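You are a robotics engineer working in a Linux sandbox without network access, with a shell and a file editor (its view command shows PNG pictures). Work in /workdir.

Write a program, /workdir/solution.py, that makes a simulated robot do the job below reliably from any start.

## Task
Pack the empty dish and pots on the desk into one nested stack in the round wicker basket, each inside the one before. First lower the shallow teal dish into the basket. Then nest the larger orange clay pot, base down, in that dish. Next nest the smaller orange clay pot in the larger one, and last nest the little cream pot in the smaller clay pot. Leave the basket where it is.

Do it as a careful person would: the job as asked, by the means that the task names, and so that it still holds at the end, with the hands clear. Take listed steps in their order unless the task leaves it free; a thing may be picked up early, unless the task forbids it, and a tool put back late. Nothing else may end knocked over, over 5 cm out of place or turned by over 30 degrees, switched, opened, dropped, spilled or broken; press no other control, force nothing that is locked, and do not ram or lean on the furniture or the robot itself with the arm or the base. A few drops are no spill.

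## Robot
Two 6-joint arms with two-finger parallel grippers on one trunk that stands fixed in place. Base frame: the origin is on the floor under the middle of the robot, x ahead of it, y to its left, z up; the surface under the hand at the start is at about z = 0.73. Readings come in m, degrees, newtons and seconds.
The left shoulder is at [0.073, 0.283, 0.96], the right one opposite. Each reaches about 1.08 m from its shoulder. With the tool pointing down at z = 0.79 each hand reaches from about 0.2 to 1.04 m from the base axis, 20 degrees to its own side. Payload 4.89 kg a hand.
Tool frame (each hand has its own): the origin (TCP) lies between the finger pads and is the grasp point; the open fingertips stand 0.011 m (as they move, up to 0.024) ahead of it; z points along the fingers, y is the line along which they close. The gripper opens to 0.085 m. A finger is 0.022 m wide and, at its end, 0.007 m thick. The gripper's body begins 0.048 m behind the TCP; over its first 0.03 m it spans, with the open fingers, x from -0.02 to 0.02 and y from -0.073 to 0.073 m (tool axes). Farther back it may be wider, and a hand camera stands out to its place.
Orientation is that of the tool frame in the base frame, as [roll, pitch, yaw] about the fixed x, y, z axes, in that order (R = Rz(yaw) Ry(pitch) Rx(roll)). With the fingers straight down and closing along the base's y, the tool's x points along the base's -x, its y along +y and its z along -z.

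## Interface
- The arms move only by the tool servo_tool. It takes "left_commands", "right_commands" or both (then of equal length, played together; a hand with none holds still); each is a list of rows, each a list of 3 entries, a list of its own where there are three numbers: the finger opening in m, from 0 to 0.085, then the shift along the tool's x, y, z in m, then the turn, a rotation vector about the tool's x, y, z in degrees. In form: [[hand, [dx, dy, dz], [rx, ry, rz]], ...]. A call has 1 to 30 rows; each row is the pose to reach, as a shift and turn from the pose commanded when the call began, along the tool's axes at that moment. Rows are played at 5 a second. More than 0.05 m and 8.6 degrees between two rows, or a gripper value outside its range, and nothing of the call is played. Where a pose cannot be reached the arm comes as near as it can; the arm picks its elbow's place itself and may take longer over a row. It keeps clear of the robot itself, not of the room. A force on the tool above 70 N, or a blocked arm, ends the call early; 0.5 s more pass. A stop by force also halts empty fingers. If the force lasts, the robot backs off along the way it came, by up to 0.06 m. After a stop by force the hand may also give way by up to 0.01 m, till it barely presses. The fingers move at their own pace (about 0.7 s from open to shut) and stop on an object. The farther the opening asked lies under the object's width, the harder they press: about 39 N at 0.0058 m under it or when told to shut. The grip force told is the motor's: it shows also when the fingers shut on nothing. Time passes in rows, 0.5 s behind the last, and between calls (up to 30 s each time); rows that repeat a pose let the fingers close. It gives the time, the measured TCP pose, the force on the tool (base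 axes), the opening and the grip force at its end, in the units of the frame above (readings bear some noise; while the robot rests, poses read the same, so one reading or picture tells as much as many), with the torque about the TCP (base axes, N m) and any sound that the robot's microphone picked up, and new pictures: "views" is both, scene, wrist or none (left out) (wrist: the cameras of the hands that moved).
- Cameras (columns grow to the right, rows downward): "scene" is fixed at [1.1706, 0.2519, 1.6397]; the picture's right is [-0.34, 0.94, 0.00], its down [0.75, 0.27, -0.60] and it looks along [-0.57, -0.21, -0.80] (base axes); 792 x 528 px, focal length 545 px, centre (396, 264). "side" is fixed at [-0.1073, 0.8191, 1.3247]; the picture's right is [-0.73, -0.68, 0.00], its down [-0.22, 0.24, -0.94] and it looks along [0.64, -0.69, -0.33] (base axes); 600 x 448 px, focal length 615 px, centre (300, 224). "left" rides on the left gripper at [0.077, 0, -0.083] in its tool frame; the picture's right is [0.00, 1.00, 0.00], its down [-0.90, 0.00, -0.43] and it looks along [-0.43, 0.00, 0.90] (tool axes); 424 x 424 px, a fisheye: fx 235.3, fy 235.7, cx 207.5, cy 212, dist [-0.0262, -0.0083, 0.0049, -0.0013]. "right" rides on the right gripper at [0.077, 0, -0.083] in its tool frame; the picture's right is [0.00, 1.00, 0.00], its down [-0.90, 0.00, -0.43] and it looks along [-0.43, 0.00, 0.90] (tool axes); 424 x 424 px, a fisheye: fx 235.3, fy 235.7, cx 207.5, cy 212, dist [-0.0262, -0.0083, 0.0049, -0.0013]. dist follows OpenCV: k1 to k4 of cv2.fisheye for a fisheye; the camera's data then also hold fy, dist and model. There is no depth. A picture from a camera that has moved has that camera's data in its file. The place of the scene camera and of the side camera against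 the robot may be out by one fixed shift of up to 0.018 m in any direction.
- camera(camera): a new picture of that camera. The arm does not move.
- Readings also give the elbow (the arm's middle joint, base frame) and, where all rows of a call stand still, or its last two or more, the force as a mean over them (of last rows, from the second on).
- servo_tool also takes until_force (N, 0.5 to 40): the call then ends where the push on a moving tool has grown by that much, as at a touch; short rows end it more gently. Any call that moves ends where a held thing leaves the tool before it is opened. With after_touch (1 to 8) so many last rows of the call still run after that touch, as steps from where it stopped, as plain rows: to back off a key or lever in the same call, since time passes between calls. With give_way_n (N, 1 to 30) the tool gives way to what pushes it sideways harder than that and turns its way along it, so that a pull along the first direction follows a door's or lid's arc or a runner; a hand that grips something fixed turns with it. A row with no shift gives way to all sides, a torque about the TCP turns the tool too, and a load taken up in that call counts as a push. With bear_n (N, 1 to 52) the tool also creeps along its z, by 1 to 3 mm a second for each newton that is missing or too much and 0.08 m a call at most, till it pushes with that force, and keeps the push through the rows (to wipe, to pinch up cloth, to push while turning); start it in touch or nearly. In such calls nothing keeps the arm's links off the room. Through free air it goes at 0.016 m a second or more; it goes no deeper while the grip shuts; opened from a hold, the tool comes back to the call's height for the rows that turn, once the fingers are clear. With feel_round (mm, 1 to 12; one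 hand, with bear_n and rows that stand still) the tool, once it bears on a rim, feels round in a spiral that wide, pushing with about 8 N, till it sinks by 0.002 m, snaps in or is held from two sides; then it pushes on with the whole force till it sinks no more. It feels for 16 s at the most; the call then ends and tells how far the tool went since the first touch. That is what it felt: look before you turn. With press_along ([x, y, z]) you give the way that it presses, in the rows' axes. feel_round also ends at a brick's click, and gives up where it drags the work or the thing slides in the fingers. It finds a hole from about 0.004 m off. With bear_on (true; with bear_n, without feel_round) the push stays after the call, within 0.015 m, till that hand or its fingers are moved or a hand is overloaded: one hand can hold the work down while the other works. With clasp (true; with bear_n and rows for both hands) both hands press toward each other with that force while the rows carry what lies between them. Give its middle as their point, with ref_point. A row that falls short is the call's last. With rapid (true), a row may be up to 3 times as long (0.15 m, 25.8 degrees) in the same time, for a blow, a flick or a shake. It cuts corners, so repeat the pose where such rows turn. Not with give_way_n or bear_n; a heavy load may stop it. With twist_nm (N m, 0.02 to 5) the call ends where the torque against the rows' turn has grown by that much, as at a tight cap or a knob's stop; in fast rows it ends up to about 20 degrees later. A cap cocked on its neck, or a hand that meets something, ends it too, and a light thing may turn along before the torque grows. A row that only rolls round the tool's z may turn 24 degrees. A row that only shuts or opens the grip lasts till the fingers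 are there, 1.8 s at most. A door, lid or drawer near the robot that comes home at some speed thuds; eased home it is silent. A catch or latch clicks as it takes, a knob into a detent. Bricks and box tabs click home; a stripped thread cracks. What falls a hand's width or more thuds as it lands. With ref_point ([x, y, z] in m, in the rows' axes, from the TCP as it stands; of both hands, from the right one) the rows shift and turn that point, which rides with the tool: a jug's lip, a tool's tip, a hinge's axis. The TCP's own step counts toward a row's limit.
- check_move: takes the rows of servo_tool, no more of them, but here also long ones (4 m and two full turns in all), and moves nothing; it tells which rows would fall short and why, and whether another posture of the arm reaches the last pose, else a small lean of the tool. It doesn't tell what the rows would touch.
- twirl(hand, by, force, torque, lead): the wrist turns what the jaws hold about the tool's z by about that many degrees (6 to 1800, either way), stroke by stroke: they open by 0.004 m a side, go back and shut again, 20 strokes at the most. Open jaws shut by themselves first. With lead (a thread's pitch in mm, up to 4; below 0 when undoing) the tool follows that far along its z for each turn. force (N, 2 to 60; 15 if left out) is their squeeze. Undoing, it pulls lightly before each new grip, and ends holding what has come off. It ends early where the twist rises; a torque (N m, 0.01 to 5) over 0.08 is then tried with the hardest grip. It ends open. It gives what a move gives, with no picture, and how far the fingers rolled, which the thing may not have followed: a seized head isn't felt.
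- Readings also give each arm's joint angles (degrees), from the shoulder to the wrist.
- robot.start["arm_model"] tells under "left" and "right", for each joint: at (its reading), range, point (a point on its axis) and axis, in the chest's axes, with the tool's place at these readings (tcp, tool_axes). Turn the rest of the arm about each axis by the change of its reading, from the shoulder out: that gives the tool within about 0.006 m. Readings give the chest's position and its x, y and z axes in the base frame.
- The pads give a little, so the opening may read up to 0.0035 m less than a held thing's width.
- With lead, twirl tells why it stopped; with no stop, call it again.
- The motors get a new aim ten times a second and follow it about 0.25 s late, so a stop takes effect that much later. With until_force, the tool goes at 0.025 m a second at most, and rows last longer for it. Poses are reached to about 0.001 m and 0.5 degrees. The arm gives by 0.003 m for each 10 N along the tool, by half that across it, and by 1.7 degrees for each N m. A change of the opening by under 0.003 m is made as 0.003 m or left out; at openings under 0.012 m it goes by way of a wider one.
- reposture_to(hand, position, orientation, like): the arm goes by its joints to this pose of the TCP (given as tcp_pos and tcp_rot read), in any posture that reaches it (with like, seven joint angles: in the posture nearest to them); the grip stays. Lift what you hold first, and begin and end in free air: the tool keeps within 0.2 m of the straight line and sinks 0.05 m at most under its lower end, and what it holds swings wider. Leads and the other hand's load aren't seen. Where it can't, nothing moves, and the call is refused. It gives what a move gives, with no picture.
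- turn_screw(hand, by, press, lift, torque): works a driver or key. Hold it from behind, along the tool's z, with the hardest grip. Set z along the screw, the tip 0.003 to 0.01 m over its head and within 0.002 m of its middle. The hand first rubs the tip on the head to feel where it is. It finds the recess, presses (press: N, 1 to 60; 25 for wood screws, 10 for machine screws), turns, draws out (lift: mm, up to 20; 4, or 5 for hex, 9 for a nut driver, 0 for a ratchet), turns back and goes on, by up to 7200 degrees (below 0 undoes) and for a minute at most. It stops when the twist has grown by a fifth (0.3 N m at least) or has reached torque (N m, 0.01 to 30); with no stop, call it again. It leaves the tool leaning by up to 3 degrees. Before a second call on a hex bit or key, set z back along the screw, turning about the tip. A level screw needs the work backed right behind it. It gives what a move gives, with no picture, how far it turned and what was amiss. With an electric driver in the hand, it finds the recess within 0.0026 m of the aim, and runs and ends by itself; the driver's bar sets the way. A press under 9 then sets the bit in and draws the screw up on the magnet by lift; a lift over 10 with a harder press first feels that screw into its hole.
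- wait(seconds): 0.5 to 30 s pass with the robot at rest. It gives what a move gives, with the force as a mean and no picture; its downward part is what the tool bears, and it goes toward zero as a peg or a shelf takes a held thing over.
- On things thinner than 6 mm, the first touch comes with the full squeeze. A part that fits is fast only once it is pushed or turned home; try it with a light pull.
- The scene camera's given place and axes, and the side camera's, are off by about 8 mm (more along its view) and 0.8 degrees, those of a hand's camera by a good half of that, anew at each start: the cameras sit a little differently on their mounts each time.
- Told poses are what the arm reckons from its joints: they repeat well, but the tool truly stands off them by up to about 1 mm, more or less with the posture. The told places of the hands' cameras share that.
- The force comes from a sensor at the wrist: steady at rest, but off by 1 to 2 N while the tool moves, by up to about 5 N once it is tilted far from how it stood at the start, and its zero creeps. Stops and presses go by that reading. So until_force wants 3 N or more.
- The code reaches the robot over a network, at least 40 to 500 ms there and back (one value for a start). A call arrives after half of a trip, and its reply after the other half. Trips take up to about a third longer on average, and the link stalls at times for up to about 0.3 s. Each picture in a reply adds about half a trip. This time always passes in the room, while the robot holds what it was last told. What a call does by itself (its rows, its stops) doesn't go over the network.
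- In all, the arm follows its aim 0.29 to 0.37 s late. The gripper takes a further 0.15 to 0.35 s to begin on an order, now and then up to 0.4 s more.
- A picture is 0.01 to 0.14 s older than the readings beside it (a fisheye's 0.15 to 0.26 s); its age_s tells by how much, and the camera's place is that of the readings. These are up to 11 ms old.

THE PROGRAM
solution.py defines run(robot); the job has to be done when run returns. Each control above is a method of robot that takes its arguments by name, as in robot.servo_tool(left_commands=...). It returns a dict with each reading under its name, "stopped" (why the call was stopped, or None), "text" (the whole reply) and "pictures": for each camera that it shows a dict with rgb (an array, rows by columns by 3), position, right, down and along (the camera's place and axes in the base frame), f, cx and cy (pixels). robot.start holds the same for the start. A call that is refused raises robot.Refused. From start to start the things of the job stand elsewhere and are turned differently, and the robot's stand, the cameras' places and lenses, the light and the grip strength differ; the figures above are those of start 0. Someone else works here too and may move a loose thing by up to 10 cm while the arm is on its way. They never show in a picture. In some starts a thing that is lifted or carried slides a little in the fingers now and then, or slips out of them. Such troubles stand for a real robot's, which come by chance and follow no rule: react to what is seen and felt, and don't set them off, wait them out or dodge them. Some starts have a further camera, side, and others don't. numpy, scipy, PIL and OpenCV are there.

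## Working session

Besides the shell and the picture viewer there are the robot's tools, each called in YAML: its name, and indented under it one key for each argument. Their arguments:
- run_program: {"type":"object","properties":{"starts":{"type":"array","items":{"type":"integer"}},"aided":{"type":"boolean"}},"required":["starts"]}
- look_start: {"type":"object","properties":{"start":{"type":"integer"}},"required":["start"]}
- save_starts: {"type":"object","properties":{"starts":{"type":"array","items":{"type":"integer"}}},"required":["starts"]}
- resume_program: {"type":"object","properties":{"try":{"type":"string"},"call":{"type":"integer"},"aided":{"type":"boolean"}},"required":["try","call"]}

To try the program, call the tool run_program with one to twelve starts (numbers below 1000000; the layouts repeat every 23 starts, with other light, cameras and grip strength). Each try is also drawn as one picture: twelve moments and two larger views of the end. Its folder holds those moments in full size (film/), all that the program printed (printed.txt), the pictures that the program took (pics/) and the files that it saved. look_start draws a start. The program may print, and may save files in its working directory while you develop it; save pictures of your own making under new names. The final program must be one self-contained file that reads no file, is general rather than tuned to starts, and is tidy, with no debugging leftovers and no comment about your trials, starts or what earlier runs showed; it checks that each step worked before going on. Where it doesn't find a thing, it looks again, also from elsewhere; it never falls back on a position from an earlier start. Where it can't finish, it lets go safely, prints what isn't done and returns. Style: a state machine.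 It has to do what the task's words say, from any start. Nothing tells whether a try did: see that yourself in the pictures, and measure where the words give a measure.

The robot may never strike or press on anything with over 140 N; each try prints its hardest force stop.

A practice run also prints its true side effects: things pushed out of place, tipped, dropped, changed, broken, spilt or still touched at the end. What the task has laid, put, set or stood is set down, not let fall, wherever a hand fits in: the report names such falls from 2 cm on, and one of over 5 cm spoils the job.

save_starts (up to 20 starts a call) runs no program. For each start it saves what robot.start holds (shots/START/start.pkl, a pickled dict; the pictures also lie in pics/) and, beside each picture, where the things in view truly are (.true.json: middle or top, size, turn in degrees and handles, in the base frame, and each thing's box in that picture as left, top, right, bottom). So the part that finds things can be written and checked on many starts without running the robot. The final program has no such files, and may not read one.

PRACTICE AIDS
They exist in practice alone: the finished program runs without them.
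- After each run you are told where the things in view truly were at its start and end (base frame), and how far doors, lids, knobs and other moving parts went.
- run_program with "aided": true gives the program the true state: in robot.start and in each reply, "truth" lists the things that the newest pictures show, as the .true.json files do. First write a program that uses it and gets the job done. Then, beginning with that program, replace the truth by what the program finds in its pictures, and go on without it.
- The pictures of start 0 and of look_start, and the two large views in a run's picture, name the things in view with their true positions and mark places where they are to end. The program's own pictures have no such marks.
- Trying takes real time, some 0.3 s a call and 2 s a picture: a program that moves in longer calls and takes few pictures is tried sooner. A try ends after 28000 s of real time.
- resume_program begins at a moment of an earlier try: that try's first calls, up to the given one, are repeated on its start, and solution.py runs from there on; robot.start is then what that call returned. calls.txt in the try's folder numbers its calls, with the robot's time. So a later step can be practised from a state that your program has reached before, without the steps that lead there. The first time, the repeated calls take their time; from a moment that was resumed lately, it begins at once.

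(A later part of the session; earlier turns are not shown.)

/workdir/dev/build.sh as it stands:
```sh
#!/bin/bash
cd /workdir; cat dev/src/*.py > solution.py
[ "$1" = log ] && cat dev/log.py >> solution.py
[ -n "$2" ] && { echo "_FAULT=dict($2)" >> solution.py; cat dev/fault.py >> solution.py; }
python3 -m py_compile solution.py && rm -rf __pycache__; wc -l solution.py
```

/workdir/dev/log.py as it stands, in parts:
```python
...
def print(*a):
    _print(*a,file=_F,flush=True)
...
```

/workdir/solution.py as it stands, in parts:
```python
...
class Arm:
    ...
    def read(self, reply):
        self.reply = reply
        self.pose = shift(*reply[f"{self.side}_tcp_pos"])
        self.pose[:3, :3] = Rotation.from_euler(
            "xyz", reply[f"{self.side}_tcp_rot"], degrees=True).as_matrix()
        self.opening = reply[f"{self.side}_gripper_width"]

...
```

run_program:
  starts: [140,141,142,143,144,145,146,147,148,149,150,151]
  aided: true

```text
start 140: the program ran to its end; ended at 200 s after 86 calls; force stops 0; side effects: none; picture: runs/028_start140/film.png
truly, at the start (base frame, m): sorting dish middle [0.842, 0.082, 0.748], turned -178.0 degrees; wicker pot middle [0.886, -0.09, 0.766], turned 52.0 degrees; clay flower pot middle [0.66, -0.23, 0.781], turned -90.0 degrees; clay flower pot middle [0.647, 0.126, 0.771], turned -19.0 degrees; brush pot middle [0.682, -0.059, 0.765], turned 98.0 degrees; pencil case middle [0.66, -0.44, 0.759]; computer mouse middle [0.829, -0.274, 0.747], turned -86.0 degrees; printer scan key middle [0.907, 0.288, 0.922], slid to -0.0 (shut 0.0, open 0.002); printer copy key middle [0.907, 0.324, 0.922], slid to -0.0 (shut 0.0, open 0.002)
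truly, at the end (base frame, m): sorting dish middle [0.885, -0.097, 0.753], turned -146.0 degrees; wicker pot middle [0.885, -0.098, 0.766], turned 55.0 degrees; clay flower pot middle [0.885, -0.096, 0.801], turned -79.0 degrees; clay flower pot middle [0.886, -0.097, 0.808], turned -54.0 degrees; brush pot middle [0.886, -0.097, 0.809], turned 86.0 degrees; pencil case middle [0.66, -0.44, 0.759]
truly, parts that move: printer scan key slides from 0 (shut) to 2 (open) mm: -0 at the start, -0 to -0 on the way, -0 at the end; printer copy key slides from 0 (shut) to 2 (open) mm: -0 at the start, -0 to -0 on the way, -0 at the end; printer power key slides from 0 (shut) to 2 (open) mm: -0 at the start, -0 to -0 on the way, -0 at the end; ink hatch turns from 0 (shut) to 95 (open) degrees: -0 at the start, -0 to -0 on the way, -0 at the end; printer output flap turns from 0 (shut) to 90 (open) degrees: 0 at the start, 0 to 0 on the way, 0 at the end; keyboard space key slides from 0 (shut) to 2 (open) mm: -0 at the start, -0 to -0 on the way, -0 at the end; keyboard z key slides from 0 (shut) to 2 (open) mm: -0 at the start, -0 to -0 on the way, -0 at the end; keyboard print key slides from 0 (shut) to 2 (open) mm: -0 at the start, -0 to -0 on the way, -0 at the end

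start 141: the program ran to its end; ended at 277 s after 124 calls; force stops 0; side effects: none; picture: runs/028_start141/film.png
truly, at the start (base frame, m): sorting dish middle [0.866, 0.177, 0.748], turned 85.0 degrees; wicker pot middle [0.756, 0.0, 0.766], turned -71.0 degrees; clay flower pot middle [0.663, -0.196, 0.781], turned -63.0 degrees; clay flower pot middle [0.743, 0.372, 0.771], turned 107.0 degrees; brush pot middle [0.616, 0.099, 0.765], turned 106.0 degrees; printer scan key middle [0.907, 0.338, 0.922], slid to -0.0 (shut 0.0, open 0.002); printer copy key middle [0.907, 0.374, 0.922], slid to -0.0 (shut 0.0, open 0.002); printer power key middle [0.907, 0.41, 0.922], slid to -0.0 (shut 0.0, open 0.002); ink hatch middle [0.996, 0.365, 0.936], turned to -0.0 degrees (shut 0.0, open 95.0)
truly, at the end (base frame, m): sorting dish middle [0.757, 0.002, 0.753], turned 20.0 degrees; wicker pot middle [0.757, 0.002, 0.766], turned -71.0 degrees; clay flower pot middle [0.758, 0.001, 0.801], turned -45.0 degrees; clay flower pot middle [0.758, 0.003, 0.807], turned 83.0 degrees; brush pot middle [0.757, 0.003, 0.808], turned 55.0 degrees; pencil case middle [0.66, -0.39, 0.759]
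truly, parts that move: printer scan key slides from 0 (shut) to 2 (open) mm: -0 at the start, -0 to -0 on the way, -0 at the end; printer copy key slides from 0 (shut) to 2 (open) mm: -0 at the start, -0 to -0 on the way, -0 at the end; printer power key slides from 0 (shut) to 2 (open) mm: -0 at the start, -0 to -0 on the way, -0 at the end; ink hatch turns from 0 (shut) to 95 (open) degrees: -0 at the start, -0 to -0 on the way, -0 at the end; printer output flap turns from 0 (shut) to 90 (open) degrees: 0 at the start, 0 to 0 on the way, 0 at the end; keyboard space key slides from 0 (shut) to 2 (open) mm: -0 at the start, -0 to -0 on the way, -0 at the end; keyboard save key slides from 0 (shut) to 2 (open) mm: -0 at the start, -0 to -0 on the way, -0 at the end; keyboard z key slides from 0 (shut) to 2 (open) mm: -0 at the start, -0 to -0 on the way, -0 at the end

start 142: the program ran to its end; ended at 220 s after 86 calls; force stops 0; side effects: none; picture: runs/028_start142/film.png
truly, at the start (base frame, m): sorting dish middle [1.011, 0.158, 0.748], turned -120.0 degrees; wicker pot middle [0.889, -0.051, 0.766], turned -170.0 degrees; clay flower pot middle [0.726, -0.222, 0.781], turned -84.0 degrees; clay flower pot middle [0.726, 0.177, 0.771], turned 12.0 degrees; brush pot middle [0.692, 0.036, 0.765], turned -65.0 degrees
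truly, at the end (base frame, m): sorting dish middle [0.887, -0.051, 0.753], turned -115.0 degrees; wicker pot middle [0.886, -0.051, 0.766], turned -169.0 degrees; clay flower pot middle [0.887, -0.051, 0.801], turned -82.0 degrees; clay flower pot middle [0.889, -0.049, 0.808], turned -24.0 degrees; brush pot middle [0.888, -0.05, 0.809], turned -77.0 degrees; pencil case middle [0.71, -0.44, 0.759]
truly, parts that move: printer scan key slides from 0 (shut) to 2 (open) mm: -0 at the start, -0 to -0 on the way, -0 at the end; printer copy key slides from 0 (shut) to 2 (open) mm: -0 at the start, -0 to -0 on the way, -0 at the end; printer power key slides from 0 (shut) to 2 (open) mm: -0 at the start, -0 to -0 on the way, -0 at the end; ink hatch turns from 0 (shut) to 95 (open) degrees: -0 at the start, -0 to -0 on the way, -0 at the end; printer output flap turns from 0 (shut) to 90 (open) degrees: 0 at the start, 0 to 0 on the way, 0 at the end; keyboard print key slides from 0 (shut) to 2 (open) mm: -0 at the start, -0 to -0 on the way, -0 at the end; keyboard save key slides from 0 (shut) to 2 (open) mm: -0 at the start, -0 to -0 on the way, -0 at the end; keyboard mail key slides from 0 (shut) to 2 (open) mm: -0 at the start, -0 to -0 on the way, -0 at the end

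start 143: the program ran to its end; ended at 179 s after 86 calls; force stops 0; side effects: none; picture: runs/028_start143/film.png
truly, at the start (base frame, m): sorting dish middle [0.762, 0.329, 0.748], turned -90.0 degrees; wicker pot middle [0.846, -0.023, 0.766], turned -78.0 degrees; clay flower pot middle [0.617, -0.248, 0.781], turned -17.0 degrees; clay flower pot middle [0.6, 0.319, 0.771], turned -20.0 degrees; brush pot middle [0.602, -0.025, 0.765], turned 147.0 degrees; printer copy key middle [0.857, 0.324, 0.922], slid to -0.0 (shut 0.0, open 0.002); printer scan key middle [0.857, 0.288, 0.922], slid to -0.0 (shut 0.0, open 0.002); printer power key middle [0.857, 0.36, 0.922], slid to -0.0 (shut 0.0, open 0.002); pencil case middle [0.61, -0.44, 0.759]; computer mouse middle [0.779, -0.274, 0.747], turned -86.0 degrees; printer output flap middle [0.836, 0.485, 0.814], turned to 0.0 degrees (shut 0.0, open 90.0)
truly, at the end (base frame, m): sorting dish middle [0.844, -0.024, 0.753], turned -150.0 degrees; wicker pot middle [0.843, -0.025, 0.766], turned -76.0 degrees; clay flower pot middle [0.844, -0.022, 0.801], turned 12.0 degrees; clay flower pot middle [0.842, -0.021, 0.807], turned -41.0 degrees; brush pot middle [0.842, -0.02, 0.808], turned 149.0 degrees; pencil case middle [0.61, -0.44, 0.759]
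truly, parts that move: printer copy key slides from 0 (shut) to 2 (open) mm: -0 at the start, -0 to -0 on the way, -0 at the end; printer scan key slides from 0 (shut) to 2 (open) mm: -0 at the start, -0 to -0 on the way, -0 at the end; printer power key slides from 0 (shut) to 2 (open) mm: -0 at the start, -0 to -0 on the way, -0 at the end; printer output flap turns from 0 (shut) to 90 (open) degrees: 0 at the start, 0 to 0 on the way, 0 at the end; ink hatch turns from 0 (shut) to 95 (open) degrees: -0 at the start, -0 to -0 on the way, -0 at the end; keyboard space key slides from 0 (shut) to 2 (open) mm: -0 at the start, -0 to -0 on the way, -0 at the end; keyboard z key slides from 0 (shut) to 2 (open) mm: -0 at the start, -0 to -0 on the way, -0 at the end; keyboard print key slides from 0 (shut) to 2 (open) mm: -0 at the start, -0 to -0 on the way, -0 at the end

start 144: the program ran to its end; ended at 204 s after 92 calls; force stops 0; side effects: none; picture: runs/028_start144/film.png
truly, at the start (base frame, m): sorting dish middle [0.703, 0.128, 0.748], turned -15.0 degrees; wicker pot middle [0.869, -0.052, 0.766], turned -108.0 degrees; clay flower pot middle [0.71, -0.18, 0.781], turned -90.0 degrees; clay flower pot middle [0.742, 0.398, 0.771], turned -154.0 degrees; brush pot middle [0.671, -0.022, 0.765], turned -33.0 degrees; pencil case middle [0.71, -0.39, 0.759]
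truly, at the end (base frame, m): sorting dish middle [0.867, -0.049, 0.753], turned -5.0 degrees; wicker pot middle [0.866, -0.049, 0.766], turned -108.0 degrees; clay flower pot middle [0.867, -0.049, 0.801], turned -90.0 degrees; clay flower pot middle [0.868, -0.052, 0.808], turned -150.0 degrees; brush pot middle [0.868, -0.051, 0.809], turned -33.0 degrees; pencil case middle [0.71, -0.39, 0.759]
truly, parts that move: printer scan key slides from 0 (shut) to 2 (open) mm: -0 at the start, -0 to -0 on the way, -0 at the end; printer copy key slides from 0 (shut) to 2 (open) mm: -0 at the start, -0 to -0 on the way, -0 at the end; printer power key slides from 0 (shut) to 2 (open) mm: -0 at the start, -0 to -0 on the way, -0 at the end; ink hatch turns from 0 (shut) to 95 (open) degrees: -0 at the start, -0 to -0 on the way, -0 at the end; printer output flap turns from 0 (shut) to 90 (open) degrees: 0 at the start, 0 to 0 on the way, 0 at the end; keyboard mail key slides from 0 (shut) to 2 (open) mm: -0 at the start, -0 to -0 on the way, -0 at the end; keyboard print key slides from 0 (shut) to 2 (open) mm: -0 at the start, -0 to -0 on the way, -0 at the end; keyboard space key slides from 0 (shut) to 2 (open) mm: -0 at the start, -0 to -0 on the way, -0 at the end

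start 145: the program ran to its end; ended at 177 s after 86 calls; force stops 0; side effects: none; picture: runs/028_start145/film.png
truly, at the start (base frame, m): sorting dish middle [0.914, 0.224, 0.748], turned 23.0 degrees; wicker pot middle [0.713, 0.053, 0.766], turned -95.0 degrees; clay flower pot middle [0.597, -0.158, 0.781], turned 74.0 degrees; clay flower pot middle [0.726, 0.363, 0.771], turned -105.0 degrees; brush pot middle [0.591, -0.022, 0.765], turned 119.0 degrees; printer scan key middle [0.857, 0.388, 0.922], slid to -0.0 (shut 0.0, open 0.002); printer copy key middle [0.857, 0.424, 0.922], slid to -0.0 (shut 0.0, open 0.002); pencil case middle [0.61, -0.34, 0.759]; computer mouse middle [0.779, -0.174, 0.747], turned -86.0 degrees; printer power key middle [0.857, 0.46, 0.922], slid to -0.0 (shut 0.0, open 0.002)
truly, at the end (base frame, m): sorting dish middle [0.714, 0.054, 0.753], turned 25.0 degrees; wicker pot middle [0.713, 0.053, 0.766], turned -95.0 degrees; clay flower pot middle [0.714, 0.054, 0.801], turned 101.0 degrees; clay flower pot middle [0.712, 0.057, 0.808], turned -135.0 degrees; brush pot middle [0.712, 0.056, 0.809], turned 119.0 degrees; pencil case middle [0.61, -0.34, 0.759]; jotter middle [0.68, -0.555, 0.749], turned -89.0 degrees; diary middle [0.68, -0.555, 0.736], turned -91.0 degrees
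truly, parts that move: printer scan key slides from 0 (shut) to 2 (open) mm: -0 at the start, -0 to -0 on the way, -0 at the end; printer copy key slides from 0 (shut) to 2 (open) mm: -0 at the start, -0 to -0 on the way, -0 at the end; printer power key slides from 0 (shut) to 2 (open) mm: -0 at the start, -0 to -0 on the way, -0 at the end; ink hatch turns from 0 (shut) to 95 (open) degrees: -0 at the start, -0 to -0 on the way, -0 at the end; keyboard space key slides from 0 (shut) to 2 (open) mm: -0 at the start, -0 to -0 on the way, -0 at the end; keyboard save key slides from 0 (shut) to 2 (open) mm: -0 at the start, -0 to -0 on the way, -0 at the end; keyboard z key slides from 0 (shut) to 2 (open) mm: -0 at the start, -0 to -0 on the way, -0 at the end; keyboard x key slides from 0 (shut) to 2 (open) mm: -0 at the start, -0 to -0 on the way, -0 at the end

start 146: the program ran to its end; ended at 214 s after 87 calls; force stops 0; side effects: none; picture: runs/028_start146/film.png
truly, at the start (base frame, m): sorting dish middle [0.707, 0.347, 0.748], turned -5.0 degrees; wicker pot middle [0.851, -0.001, 0.766], turned 160.0 degrees; clay flower pot middle [0.66, -0.18, 0.781], turned -90.0 degrees; clay flower pot middle [0.634, 0.178, 0.771], turned -7.0 degrees; brush pot middle [0.616, -0.054, 0.765], turned 90.0 degrees; printer power key middle [0.907, 0.41, 0.922], slid to -0.0 (shut 0.0, open 0.002); printer copy key middle [0.907, 0.374, 0.922], slid to -0.0 (shut 0.0, open 0.002); printer scan key middle [0.907, 0.338, 0.922], slid to -0.0 (shut 0.0, open 0.002); pencil case middle [0.66, -0.39, 0.759]; computer mouse middle [0.829, -0.224, 0.747], turned -86.0 degrees; ink hatch middle [0.996, 0.365, 0.936], turned to -0.0 degrees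 (shut 0.0, open 95.0); printer output flap middle [0.886, 0.535, 0.814], turned to 0.0 degrees (shut 0.0, open 90.0)
truly, at the end (base frame, m): sorting dish middle [0.85, 0.003, 0.753], turned -19.0 degrees; wicker pot middle [0.849, 0.004, 0.766], turned 161.0 degrees; clay flower pot middle [0.851, 0.004, 0.801], turned -66.0 degrees; clay flower pot middle [0.851, 0.005, 0.808], turned -46.0 degrees; brush pot middle [0.852, 0.004, 0.809], turned 99.0 degrees; pencil case middle [0.66, -0.39, 0.759]
truly, parts that move: printer power key slides from 0 (shut) to 2 (open) mm: -0 at the start, -0 to -0 on the way, -0 at the end; printer copy key slides from 0 (shut) to 2 (open) mm: -0 at the start, -0 to -0 on the way, -0 at the end; printer scan key slides from 0 (shut) to 2 (open) mm: -0 at the start, -0 to -0 on the way, -0 at the end; ink hatch turns from 0 (shut) to 95 (open) degrees: -0 at the start, -0 to -0 on the way, -0 at the end; printer output flap turns from 0 (shut) to 90 (open) degrees: 0 at the start, 0 to 0 on the way, 0 at the end; keyboard space key slides from 0 (shut) to 2 (open) mm: -0 at the start, -0 to -0 on the way, -0 at the end; keyboard save key slides from 0 (shut) to 2 (open) mm: -0 at the start, -0 to -0 on the way, -0 at the end; keyboard z key slides from 0 (shut) to 2 (open) mm: -0 at the start, -0 to -0 on the way, -0 at the end

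start 147: the program ran to its end; ended at 198 s after 98 calls; force stops 0; side effects: none; picture: runs/028_start147/film.png
truly, at the start (base frame, m): sorting dish middle [0.873, 0.094, 0.748], turned -156.0 degrees; wicker pot middle [0.853, -0.087, 0.766], turned -174.0 degrees; clay flower pot middle [0.687, -0.282, 0.781], turned 175.0 degrees; clay flower pot middle [0.706, 0.209, 0.771], turned -87.0 degrees; brush pot middle [0.657, -0.115, 0.765], turned -164.0 degrees; printer scan key middle [0.907, 0.288, 0.922], slid to -0.0 (shut 0.0, open 0.002); printer copy key middle [0.907, 0.324, 0.922], slid to -0.0 (shut 0.0, open 0.002); printer power key middle [0.907, 0.36, 0.922], slid to -0.0 (shut 0.0, open 0.002); ink hatch middle [0.996, 0.315, 0.936], turned to -0.0 degrees (shut 0.0, open 95.0); pencil case middle [0.66, -0.44, 0.759]; printer output flap middle [0.886, 0.485, 0.814], turned to 0.0 degrees (shut 0.0, open 90.0); computer mouse middle [0.829, -0.274, 0.747], turned -86.0 degrees
truly, at the end (base frame, m): sorting dish middle [0.853, -0.096, 0.753], turned -132.0 degrees; wicker pot middle [0.852, -0.096, 0.766], turned -173.0 degrees; clay flower pot middle [0.852, -0.096, 0.801], turned -173.0 degrees; clay flower pot middle [0.852, -0.096, 0.798], turned -128.0 degrees; brush pot middle [0.852, -0.095, 0.799], turned -150.0 degrees; pencil case middle [0.66, -0.44, 0.759]
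truly, parts that move: printer scan key slides from 0 (shut) to 2 (open) mm: -0 at the start, -0 to -0 on the way, -0 at the end; printer copy key slides from 0 (shut) to 2 (open) mm: -0 at the start, -0 to -0 on the way, -0 at the end; printer power key slides from 0 (shut) to 2 (open) mm: -0 at the start, -0 to -0 on the way, -0 at the end; ink hatch turns from 0 (shut) to 95 (open) degrees: -0 at the start, -0 to -0 on the way, -0 at the end; printer output flap turns from 0 (shut) to 90 (open) degrees: 0 at the start, 0 to 0 on the way, 0 at the end; keyboard space key slides from 0 (shut) to 2 (open) mm: -0 at the start, -0 to -0 on the way, -0 at the end; keyboard z key slides from 0 (shut) to 2 (open) mm: -0 at the start, -0 to -0 on the way, -0 at the end; keyboard print key slides from 0 (shut) to 2 (open) mm: -0 at the start, -0 to -0 on the way, -0 at the end

start 148: the program ran to its end; ended at 193 s after 91 calls; force stops 0; side effects: none; picture: runs/028_start148/film.png
truly, at the start (base frame, m): sorting dish middle [0.918, 0.163, 0.748], turned -122.0 degrees; wicker pot middle [0.723, -0.001, 0.766], turned 70.0 degrees; clay flower pot middle [0.625, -0.195, 0.781], turned -29.0 degrees; clay flower pot middle [0.62, 0.246, 0.771], turned 136.0 degrees; brush pot middle [0.588, 0.082, 0.765], turned -33.0 degrees; printer scan key middle [0.857, 0.338, 0.922], slid to -0.0 (shut 0.0, open 0.002); printer copy key middle [0.857, 0.374, 0.922], slid to -0.0 (shut 0.0, open 0.002); printer power key middle [0.857, 0.41, 0.922], slid to -0.0 (shut 0.0, open 0.002); ink hatch middle [0.946, 0.365, 0.936], turned to -0.0 degrees (shut 0.0, open 95.0); printer output flap middle [0.836, 0.535, 0.814], turned to 0.0 degrees (shut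 0.0, open 90.0); pencil case middle [0.61, -0.39, 0.759]
truly, at the end (base frame, m): sorting dish middle [0.722, -0.002, 0.753], turned -124.0 degrees; wicker pot middle [0.722, -0.002, 0.766], turned 71.0 degrees; clay flower pot middle [0.723, -0.002, 0.801], turned -19.0 degrees; clay flower pot middle [0.724, -0.003, 0.808], turned 98.0 degrees; brush pot middle [0.724, -0.004, 0.809], turned 12.0 degrees; pencil case middle [0.61, -0.39, 0.759]; jotter middle [0.68, -0.605, 0.749], turned -89.0 degrees
truly, parts that move: printer scan key slides from 0 (shut) to 2 (open) mm: -0 at the start, -0 to -0 on the way, -0 at the end; printer copy key slides from 0 (shut) to 2 (open) mm: -0 at the start, -0 to -0 on the way, -0 at the end; printer power key slides from 0 (shut) to 2 (open) mm: -0 at the start, -0 to -0 on the way, -0 at the end; ink hatch turns from 0 (shut) to 95 (open) degrees: -0 at the start, -0 to -0 on the way, -0 at the end; printer output flap turns from 0 (shut) to 90 (open) degrees: 0 at the start, 0 to 0 on the way, 0 at the end; keyboard space key slides from 0 (shut) to 2 (open) mm: -0 at the start, -0 to -0 on the way, -0 at the end; keyboard z key slides from 0 (shut) to 2 (open) mm: -0 at the start, -0 to -0 on the way, -0 at the end; keyboard save key slides from 0 (shut) to 2 (open) mm: -0 at the start, -0 to -0 on the way, -0 at the end

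start 149: the program ran to its end; ended at 200 s after 88 calls; force stops 0; side effects: none; picture: runs/028_start149/film.png
truly, at the start (base frame, m): sorting dish middle [0.812, 0.121, 0.748], turned -135.0 degrees; wicker pot middle [0.881, -0.082, 0.766], turned -66.0 degrees; clay flower pot middle [0.649, -0.049, 0.781], turned -82.0 degrees; clay flower pot middle [0.798, 0.333, 0.771], turned 18.0 degrees; brush pot middle [0.671, 0.121, 0.765], turned -32.0 degrees; printer copy key middle [0.907, 0.374, 0.922], slid to -0.0 (shut 0.0, open 0.002); printer power key middle [0.907, 0.41, 0.922], slid to -0.0 (shut 0.0, open 0.002); printer scan key middle [0.907, 0.338, 0.922], slid to -0.0 (shut 0.0, open 0.002); pencil case middle [0.66, -0.39, 0.759]
truly, at the end (base frame, m): sorting dish middle [0.882, -0.084, 0.753], turned -114.0 degrees; wicker pot middle [0.881, -0.085, 0.766], turned -66.0 degrees; clay flower pot middle [0.882, -0.083, 0.801], turned -96.0 degrees; clay flower pot middle [0.882, -0.083, 0.798], turned -51.0 degrees; brush pot middle [0.882, -0.083, 0.799], turned -49.0 degrees; pencil case middle [0.66, -0.39, 0.759]
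truly, parts that move: printer copy key slides from 0 (shut) to 2 (open) mm: -0 at the start, -0 to -0 on the way, -0 at the end; printer power key slides from 0 (shut) to 2 (open) mm: -0 at the start, -0 to -0 on the way, -0 at the end; printer scan key slides from 0 (shut) to 2 (open) mm: -0 at the start, -0 to -0 on the way, -0 at the end; ink hatch turns from 0 (shut) to 95 (open) degrees: -0 at the start, -0 to -0 on the way, -0 at the end; printer output flap turns from 0 (shut) to 90 (open) degrees: 0 at the start, 0 to 0 on the way, 0 at the end; keyboard space key slides from 0 (shut) to 2 (open) mm: -0 at the start, -0 to -0 on the way, -0 at the end; keyboard save key slides from 0 (shut) to 2 (open) mm: -0 at the start, -0 to -0 on the way, -0 at the end; keyboard z key slides from 0 (shut) to 2 (open) mm: -0 at the start, -0 to -0 on the way, -0 at the end

start 150: the program ran to its end; ended at 195 s after 90 calls; force stops 0; side effects: none; picture: runs/028_start150/film.png
truly, at the start (base frame, m): sorting dish middle [0.884, 0.133, 0.748], turned 57.0 degrees; wicker pot middle [0.816, -0.054, 0.766], turned 93.0 degrees; clay flower pot middle [0.591, -0.176, 0.781], turned -87.0 degrees; clay flower pot middle [0.649, 0.247, 0.771], turned 166.0 degrees; brush pot middle [0.729, 0.098, 0.765], turned 31.0 degrees; printer scan key middle [0.857, 0.288, 0.922], slid to -0.0 (shut 0.0, open 0.002); printer copy key middle [0.857, 0.324, 0.922], slid to -0.0 (shut 0.0, open 0.002); printer power key middle [0.857, 0.36, 0.922], slid to -0.0 (shut 0.0, open 0.002); pencil case middle [0.61, -0.44, 0.759]; computer mouse middle [0.779, -0.274, 0.747], turned -86.0 degrees
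truly, at the end (base frame, m): sorting dish middle [0.816, -0.05, 0.753], turned 7.0 degrees; wicker pot middle [0.816, -0.05, 0.766], turned 93.0 degrees; clay flower pot middle [0.817, -0.048, 0.801], turned -79.0 degrees; clay flower pot middle [0.817, -0.049, 0.798], turned 146.0 degrees; brush pot middle [0.817, -0.048, 0.799], turned 1.0 degrees; pencil case middle [0.61, -0.44, 0.759]
truly, parts that move: printer scan key slides from 0 (shut) to 2 (open) mm: -0 at the start, -0 to -0 on the way, -0 at the end; printer copy key slides from 0 (shut) to 2 (open) mm: -0 at the start, -0 to -0 on the way, -0 at the end; printer power key slides from 0 (shut) to 2 (open) mm: -0 at the start, -0 to -0 on the way, -0 at the end; ink hatch turns from 0 (shut) to 95 (open) degrees: -0 at the start, -0 to -0 on the way, -0 at the end; printer output flap turns from 0 (shut) to 90 (open) degrees: 0 at the start, 0 to 0 on the way, 0 at the end; keyboard space key slides from 0 (shut) to 2 (open) mm: -0 at the start, -0 to -0 on the way, -0 at the end; keyboard z key slides from 0 (shut) to 2 (open) mm: -0 at the start, -0 to -0 on the way, -0 at the end; keyboard print key slides from 0 (shut) to 2 (open) mm: -0 at the start, -0 to -0 on the way, -0 at the end

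start 151: the program ran to its end; ended at 197 s after 92 calls; force stops 0; side effects: none; picture: runs/028_start151/film.png
truly, at the start (base frame, m): sorting dish middle [0.882, 0.162, 0.748], turned -149.0 degrees; wicker pot middle [0.869, -0.02, 0.766], turned 12.0 degrees; clay flower pot middle [0.64, -0.117, 0.781], turned 6.0 degrees; clay flower pot middle [0.755, 0.343, 0.771], turned -45.0 degrees; brush pot middle [0.69, 0.153, 0.765], turned -85.0 degrees; printer power key middle [0.907, 0.41, 0.922], slid to -0.0 (shut 0.0, open 0.002); printer copy key middle [0.907, 0.374, 0.922], slid to -0.0 (shut 0.0, open 0.002); printer scan key middle [0.907, 0.338, 0.922], slid to -0.0 (shut 0.0, open 0.002); printer output flap middle [0.886, 0.535, 0.814], turned to 0.0 degrees (shut 0.0, open 90.0); ink hatch middle [0.996, 0.365, 0.936], turned to -0.0 degrees (shut 0.0, open 95.0); pencil case middle [0.66, -0.39, 0.759]
truly, at the end (base frame, m): sorting dish middle [0.866, -0.022, 0.753], turned -130.0 degrees; wicker pot middle [0.866, -0.022, 0.766], turned 12.0 degrees; clay flower pot middle [0.867, -0.02, 0.801], turned 8.0 degrees; clay flower pot middle [0.869, -0.018, 0.808], turned -106.0 degrees; brush pot middle [0.869, -0.018, 0.809], turned -83.0 degrees; pencil case middle [0.66, -0.39, 0.759]
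truly, parts that move: printer power key slides from 0 (shut) to 2 (open) mm: -0 at the start, -0 to -0 on the way, -0 at the end; printer copy key slides from 0 (shut) to 2 (open) mm: -0 at the start, -0 to -0 on the way, -0 at the end; printer scan key slides from 0 (shut) to 2 (open) mm: -0 at the start, -0 to -0 on the way, -0 at the end; printer output flap turns from 0 (shut) to 90 (open) degrees: 0 at the start, 0 to 0 on the way, 0 at the end; ink hatch turns from 0 (shut) to 95 (open) degrees: -0 at the start, -0 to -0 on the way, -0 at the end; keyboard space key slides from 0 (shut) to 2 (open) mm: -0 at the start, -0 to -0 on the way, -0 at the end; keyboard save key slides from 0 (shut) to 2 (open) mm: -0 at the start, -0 to -0 on the way, -0 at the end; keyboard z key slides from 0 (shut) to 2 (open) mm: -0 at the start, -0 to -0 on the way, -0 at the end
```

```bash
cd /workdir && python3 dev/summ.py 028
```

```text
028_start140 ['86', '200.1'] D14/t0 L0/t1 S30/t2 C25/t2 end 0/0/2/2/2 | check:B:4:q0.67
028_start141 ['124', '277.4'] D14/t0 L0/t1 S22/t3 C21/t3 end 0/0/1/3/3 | lift:C:9:q0.98
       STOP stopped in row 9 (left hand): the held thing left the tool; the commanded pose is now the measured one
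       cream pot: it is not in the fingers
       cream pot: the cream pot is not seen where it should be
028_start142 ['86', '220.1'] D14/t0 L0/t1 S32/t1 C23/t1 end 0/0/1/1/1 | 
028_start143 ['86', '179.5'] D14/t0 L0/t2 S32/t4 C24/t4 end 0/0/3/4/4 | check:B:3:q0.67
028_start144 ['92', '203.4'] D14/t0 L0/t0 S30/t0 C24/t1 end 0/0/0/1/1 | 
       teal dish: it has been moved
028_start145 ['86', '177.2'] D14/t0 L0/t0 S32/t1 C20/t1 end 0/0/0/1/1 | 
028_start146 ['87', '214.3'] D14/t0 L0/t1 S31/t1 C25/t1 end 0/0/1/1/1 | 
028_start147 ['98', '198.1'] D14/t0 L0/t0 S41/t1 C20/t1 end 0/0/1/1/1 | approach:D:76:q1.00
       teal dish: the teal dish is not seen where it should be
028_start148 ['91', '193.0'] D15/t0 L0/t1 S31/t2 C23/t2 end 0/0/2/2/2 | approach:C:3:q0.47
       cream pot: it has been moved
028_start149 ['88', '199.5'] D15/t0 L0/t2 S44/t2 C22/t2 end 0/0/2/2/2 | 
028_start150 ['90', '194.8'] D15/t0 L0/t1 S42/t3 C20/t2 end 0/0/2/2/2 | 
       teal dish: it has been moved
028_start151 ['92', '197.3'] D15/t0 L0/t2 S33/t2 C27/t3 end 0/0/3/3/3 | 
       larger clay pot: it has been moved
```

```bash
cd /workdir && dev/build.sh && awk 'length>105{print FILENAME": "FNR": "length}' solution.py; python3 -m pyflakes solution.py 2>&1 | head; python3 - <<'E'
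import ast,re,collections
s=open('/workdir/solution.py').read(); t=ast.parse(s)
names=set()
for n in ast.walk(t):
    if isinstance(n,(ast.FunctionDef,ast.ClassDef)): names.add(n.name)
    if isinstance(n,ast.Name) and isinstance(n.ctx,ast.Store): names.add(n.id)
    if isinstance(n,ast.Attribute) and isinstance(n.ctx,ast.Store): names.add(n.attr)
    if isinstance(n,ast.arg): names.add(n.arg)
    if isinstance(n,ast.alias): names.add(n.asname or n.name)
print([n for n in sorted(names) if len(re.findall(r'\b'+n+r'\b',s))<2])
E
sed -n '/^# -* planning/,$p' solution.py | sed -n '1,135p'
```

```text
1362 solution.py
solution.py: 328: 106
solution.py: 352: 106
solution.py: 506: 110
solution.py: 530: 107
solution.py: 781: 106
solution.py: 954: 108
solution.py: 1008: 106
solution.py: 1040: 108
solution.py: 1048: 110
solution.py: 1133: 110
solution.py: 1164: 107
python3.13: No module named pyflakes
['aim', 'check', 'finish', 'give_up', 'lost', 'relocate', 'select', 'set_down']
# ---------------------------------------------------------------- planning

BLOCKED = 100.0  # a cost from here on cannot be carried out
HOPELESS = 110.0  # the same, with a little room for a grip that has turned out differently
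SPINS = np.array([turn(z=angle) for angle in range(0, 360, 10)])
DISH_TIP = 28    # the dish goes in far edge first, which leaves room for the outer finger


@dataclass
class Goal:
    seat: np.ndarray  # where the vessel is to rest
    entry: float      # from how far above it is lowered
    hosts: tuple      # what it goes into; nothing on the desk

    def above(self, put):
        return along(put, self.seat, self.entry) if self.hosts else raised(put, self.entry)

    def release(self, vessel, side, grip):
        """The tool's pose in the seat's frame as the vessel is let go."""
        if vessel is DISH and self.hosts:
            return shift(y=side * 0.004, z=0.013) @ turn(x=-side * DISH_TIP) @ grip
        return grip


@dataclass
class Plan:
    arm: Arm
    side: int
    grip: np.ndarray  # the tool in the vessel's frame
    pick: np.ndarray  # the tool's pose at the grasp
    opening: float    # of the fingers on the way in
    goal: Goal
    cost: float


class Planner:
    def __init__(self, arms, room):
        self.arms, self.room = arms, room
        self.stands = []  # where vessels have stood on the desk
        self.failed = []  # tool poses from which a grasp did not work

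    def strain(self, arm, poses, opening, ignore=(), load=None):
        """A cost for each row of poses: it grows as reach and clearance run out."""
        spare, roll, _ = arm.posture(poses)
        spare, roll = spare.min(-1), np.abs(roll).max(-1)
        centres, radii = arm.balls(poses, opening, load)
        gaps = self.room.distance(centres, ignore)
        idle = next(other for other in self.arms if other is not arm)
        for centre, radius in zip(*idle.balls(idle.home, OPEN)):
            gaps = np.minimum(gaps, np.linalg.norm(centres - centre, axis=-1) - radius - 0.04)
        gap = (gaps - radii).min((-1, -2))
        over_desk = (centres[..., 2] - radii).min((-1, -2)) - DESK
        cost = 4 * ramp(spare, 0.04, 0) ** 2 + 5 * ramp(gap, 0.035, 0) ** 2 + (roll / 130) ** 2
        faults = np.maximum(0, [0.006 - spare, -gap, -over_desk, (roll - 140) / 1000]).sum(0)
        return cost + BLOCKED * ((faults > 0) + 10 * faults)

    def best_spin(self, arm, frame, grip, lifts, opening, ignore):
        """The cheapest tool pose for a grip, turned about the axis of a vessel's frame."""
        poses = frame @ SPINS @ grip
        stack = np.stack([shift(z=lift) @ poses for lift in lifts], 1)
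        costs = self.strain(arm, stack, opening, ignore) + 8 * ramp(-poses[:, 2, 2], 0.8, 0) ** 2
        costs += BLOCKED * (poses[:, 1, 1] < -0.9)
        for failed in self.failed:
            costs += 20 * (np.abs(poses - failed) < (0.4, 0.4, 0.4, 0.03)).all((1, 2))
        if not is_lying(frame):  # a vessel that sits askew is taken on its high side
            costs += 200 * (poses[:, 2, 3].max() - poses[:, 2, 3])
        return poses[costs.argmin()], costs.min()

    def put(self, arm, vessel, side, grip, goal):
        return self.best_spin(arm, goal.seat, goal.release(vessel, side, grip), (0, goal.entry),
                              vessel.held[1], (vessel, *goal.hosts))

    def transfer(self, vessel, place, goal, ignore=()):
        """The arm and grip that best take a vessel from a place to a goal."""
        leans, opening = (0, 10, 18, 26), vessel.approach
        if is_lying(place):
            leans = np.outer((-1, 1), (75, 90, 105) if is_lying(goal.seat) else (35, 45, 55)).ravel()
            opening = min(opening + 0.016, OPEN)
        plans = []
        for arm, side, lean in product(self.arms, (1, -1) if vessel.wall else (1,), leans):
            grip = grasp(vessel, side, lean)
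            pick, take = self.best_spin(arm, place, grip, (0, 0.04, 0.09), opening, (vessel, *ignore))
            cost = take + self.put(arm, vessel, side, grip, goal)[1] + min(abs(lean) / 20, 1.5) ** 2
            plans.append(Plan(arm, side, grip, pick, opening, goal, cost))
        return min(plans, key=lambda plan: plan.cost)

    def free_spots(self, vessel, attitude=np.eye(4)):
        """Clear places on the desk, between those where vessels have stood."""
        for (a, b), share in product(combinations_with_replacement(self.stands, 2), (0.33, 0.67)):
            x, y = (a + share * (b - a))[:2, 3] + attitude[:2, 2] * vessel.height / 2
            seat = vessel.on_desk(x, y, attitude)
            if self.room.distance(carry(seat, vessel.hull(8)), [vessel]).min() > 0.03:
                yield Goal(seat, 0.05, ())

    def detour(self, vessel, place, final, ignore):
        """The plan that takes a vessel to the free spot from which it best goes on, if any. Where
        the cream pot lies so that it cannot be stood up, it is laid with its mouth toward the robot."""
        options = [(goal, self.transfer(vessel, goal.seat, final).cost) for goal in self.free_spots(vessel)]
        if vessel is CREAM and is_lying(place):
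            options += [(goal, 15) for goal in self.free_spots(vessel, turn(y=-90))]
        plans = []
        for goal, onward in options:
            plans.append(self.transfer(vessel, place, goal, ignore))
            plans[-1].cost += onward + 5 * apart(goal.seat, final.seat)
        return min(plans, key=lambda plan: plan.cost, default=None)

    def skim(self, arm, goal, ignore, load):
        """How far toward a goal a load can go at its present height, well clear of everything."""
        way = (goal - arm.pose)[:2, 3]
        poses = np.array([shift(*share * way) @ arm.pose for share in np.linspace(0, 1, 21)])
        costs = self.strain(arm, poses[:, None], arm.opening, ignore, load)
        clear = np.logical_and.accumulate(costs < min(costs[0] + 0.2, BLOCKED))
        return poses[max(clear.sum() - 1, 0)]

    def route(self, arm, start, goal, floor, ignore=(), load=None):
        """The cheapest of several ways from a start to a goal, no lower than a floor."""
        options = []
        for rise, back in product((0, 0.03, 0.06, 0.10, 0.16), (0, 0.08, 0.18)):
            first, last = (at_height(pose, max(pose[2, 3], floor + rise)) for pose in (start, goal))
            middle = shift(x=-back) @ blend(first, last, [0.5])[0]
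            shares = np.linspace(0, 1, 9)
            poses = np.concatenate([blend(first, middle, shares), blend(middle, last, shares)])
            cost = self.strain(arm, poses[None], arm.opening, ignore, load)[0] + 6 * rise + 4 * back
            options.append((cost, [first, middle, last, goal] if back else [first, last, goal]))
        return min(options, key=lambda option: option[0])[1]


# ---------------------------------------------------------------- the job

class State(Enum):
    SURVEY = auto()
    SELECT = auto()
    SEARCH = auto()
    PLAN = auto()
    APPROACH = auto()
```

```bash
cd /workdir; ls; ls dev dev/src runs | head -100; wc -l solution.py; cat dev/build.sh
```

```text
dev
pics
runs
shots
solution.py
start0
dev:
aided1.py
build.sh
cam.py
data.py
ed.py
fault.py
lib.py
log.py
out
sheet.py
show.py
src
src_012
src_018
src_022
src_028
summ.py
t1.py
t10.py
t11.py
t12.py
t13.py
t14.py
t15.py
t16.py
t17.py
t18.py
t19.py
t2.py
t20.py
t21.py
t22.py
t23.py
t24.py
t25.py
t26.py
t3.py
t4.py
t5.py
t6.py
t7.py
t8.py
t9.py
x1.py
x2.py
x3.py
x4.py
x5.py
x6.py
x7.py
x8.py
xlib.py

dev/src:
10_geometry.py
20_vision.py
25_room.py
30_arm.py
35_eyes.py
40_plan.py
50_job.py

runs:
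003_start0
004_start3
005_start3
006_start3
007_start3
008_start1
008_start22
008_start4
009_start16
009_start22
009_start33
009_start6
010_start22
010_start33
011_start1
012_start1
012_start22
012_start4
013_start0
013_start2
013_start3
013_start5
013_start6
013_start7
013_start8
013_start9
014_start10
014_start11
014_start12
014_start13
014_start14
014_start15
014_start16
014_start17
014_start18
014_start19
1362 solution.py
#!/bin/bash
cd /workdir; cat dev/src/*.py > solution.py
[ "$1" = log ] && cat dev/log.py >> solution.py
[ -n "$2" ] && { echo "_FAULT=dict($2)" >> solution.py; cat dev/fault.py >> solution.py; }
python3 -m py_compile solution.py && rm -rf __pycache__; wc -l solution.py
```

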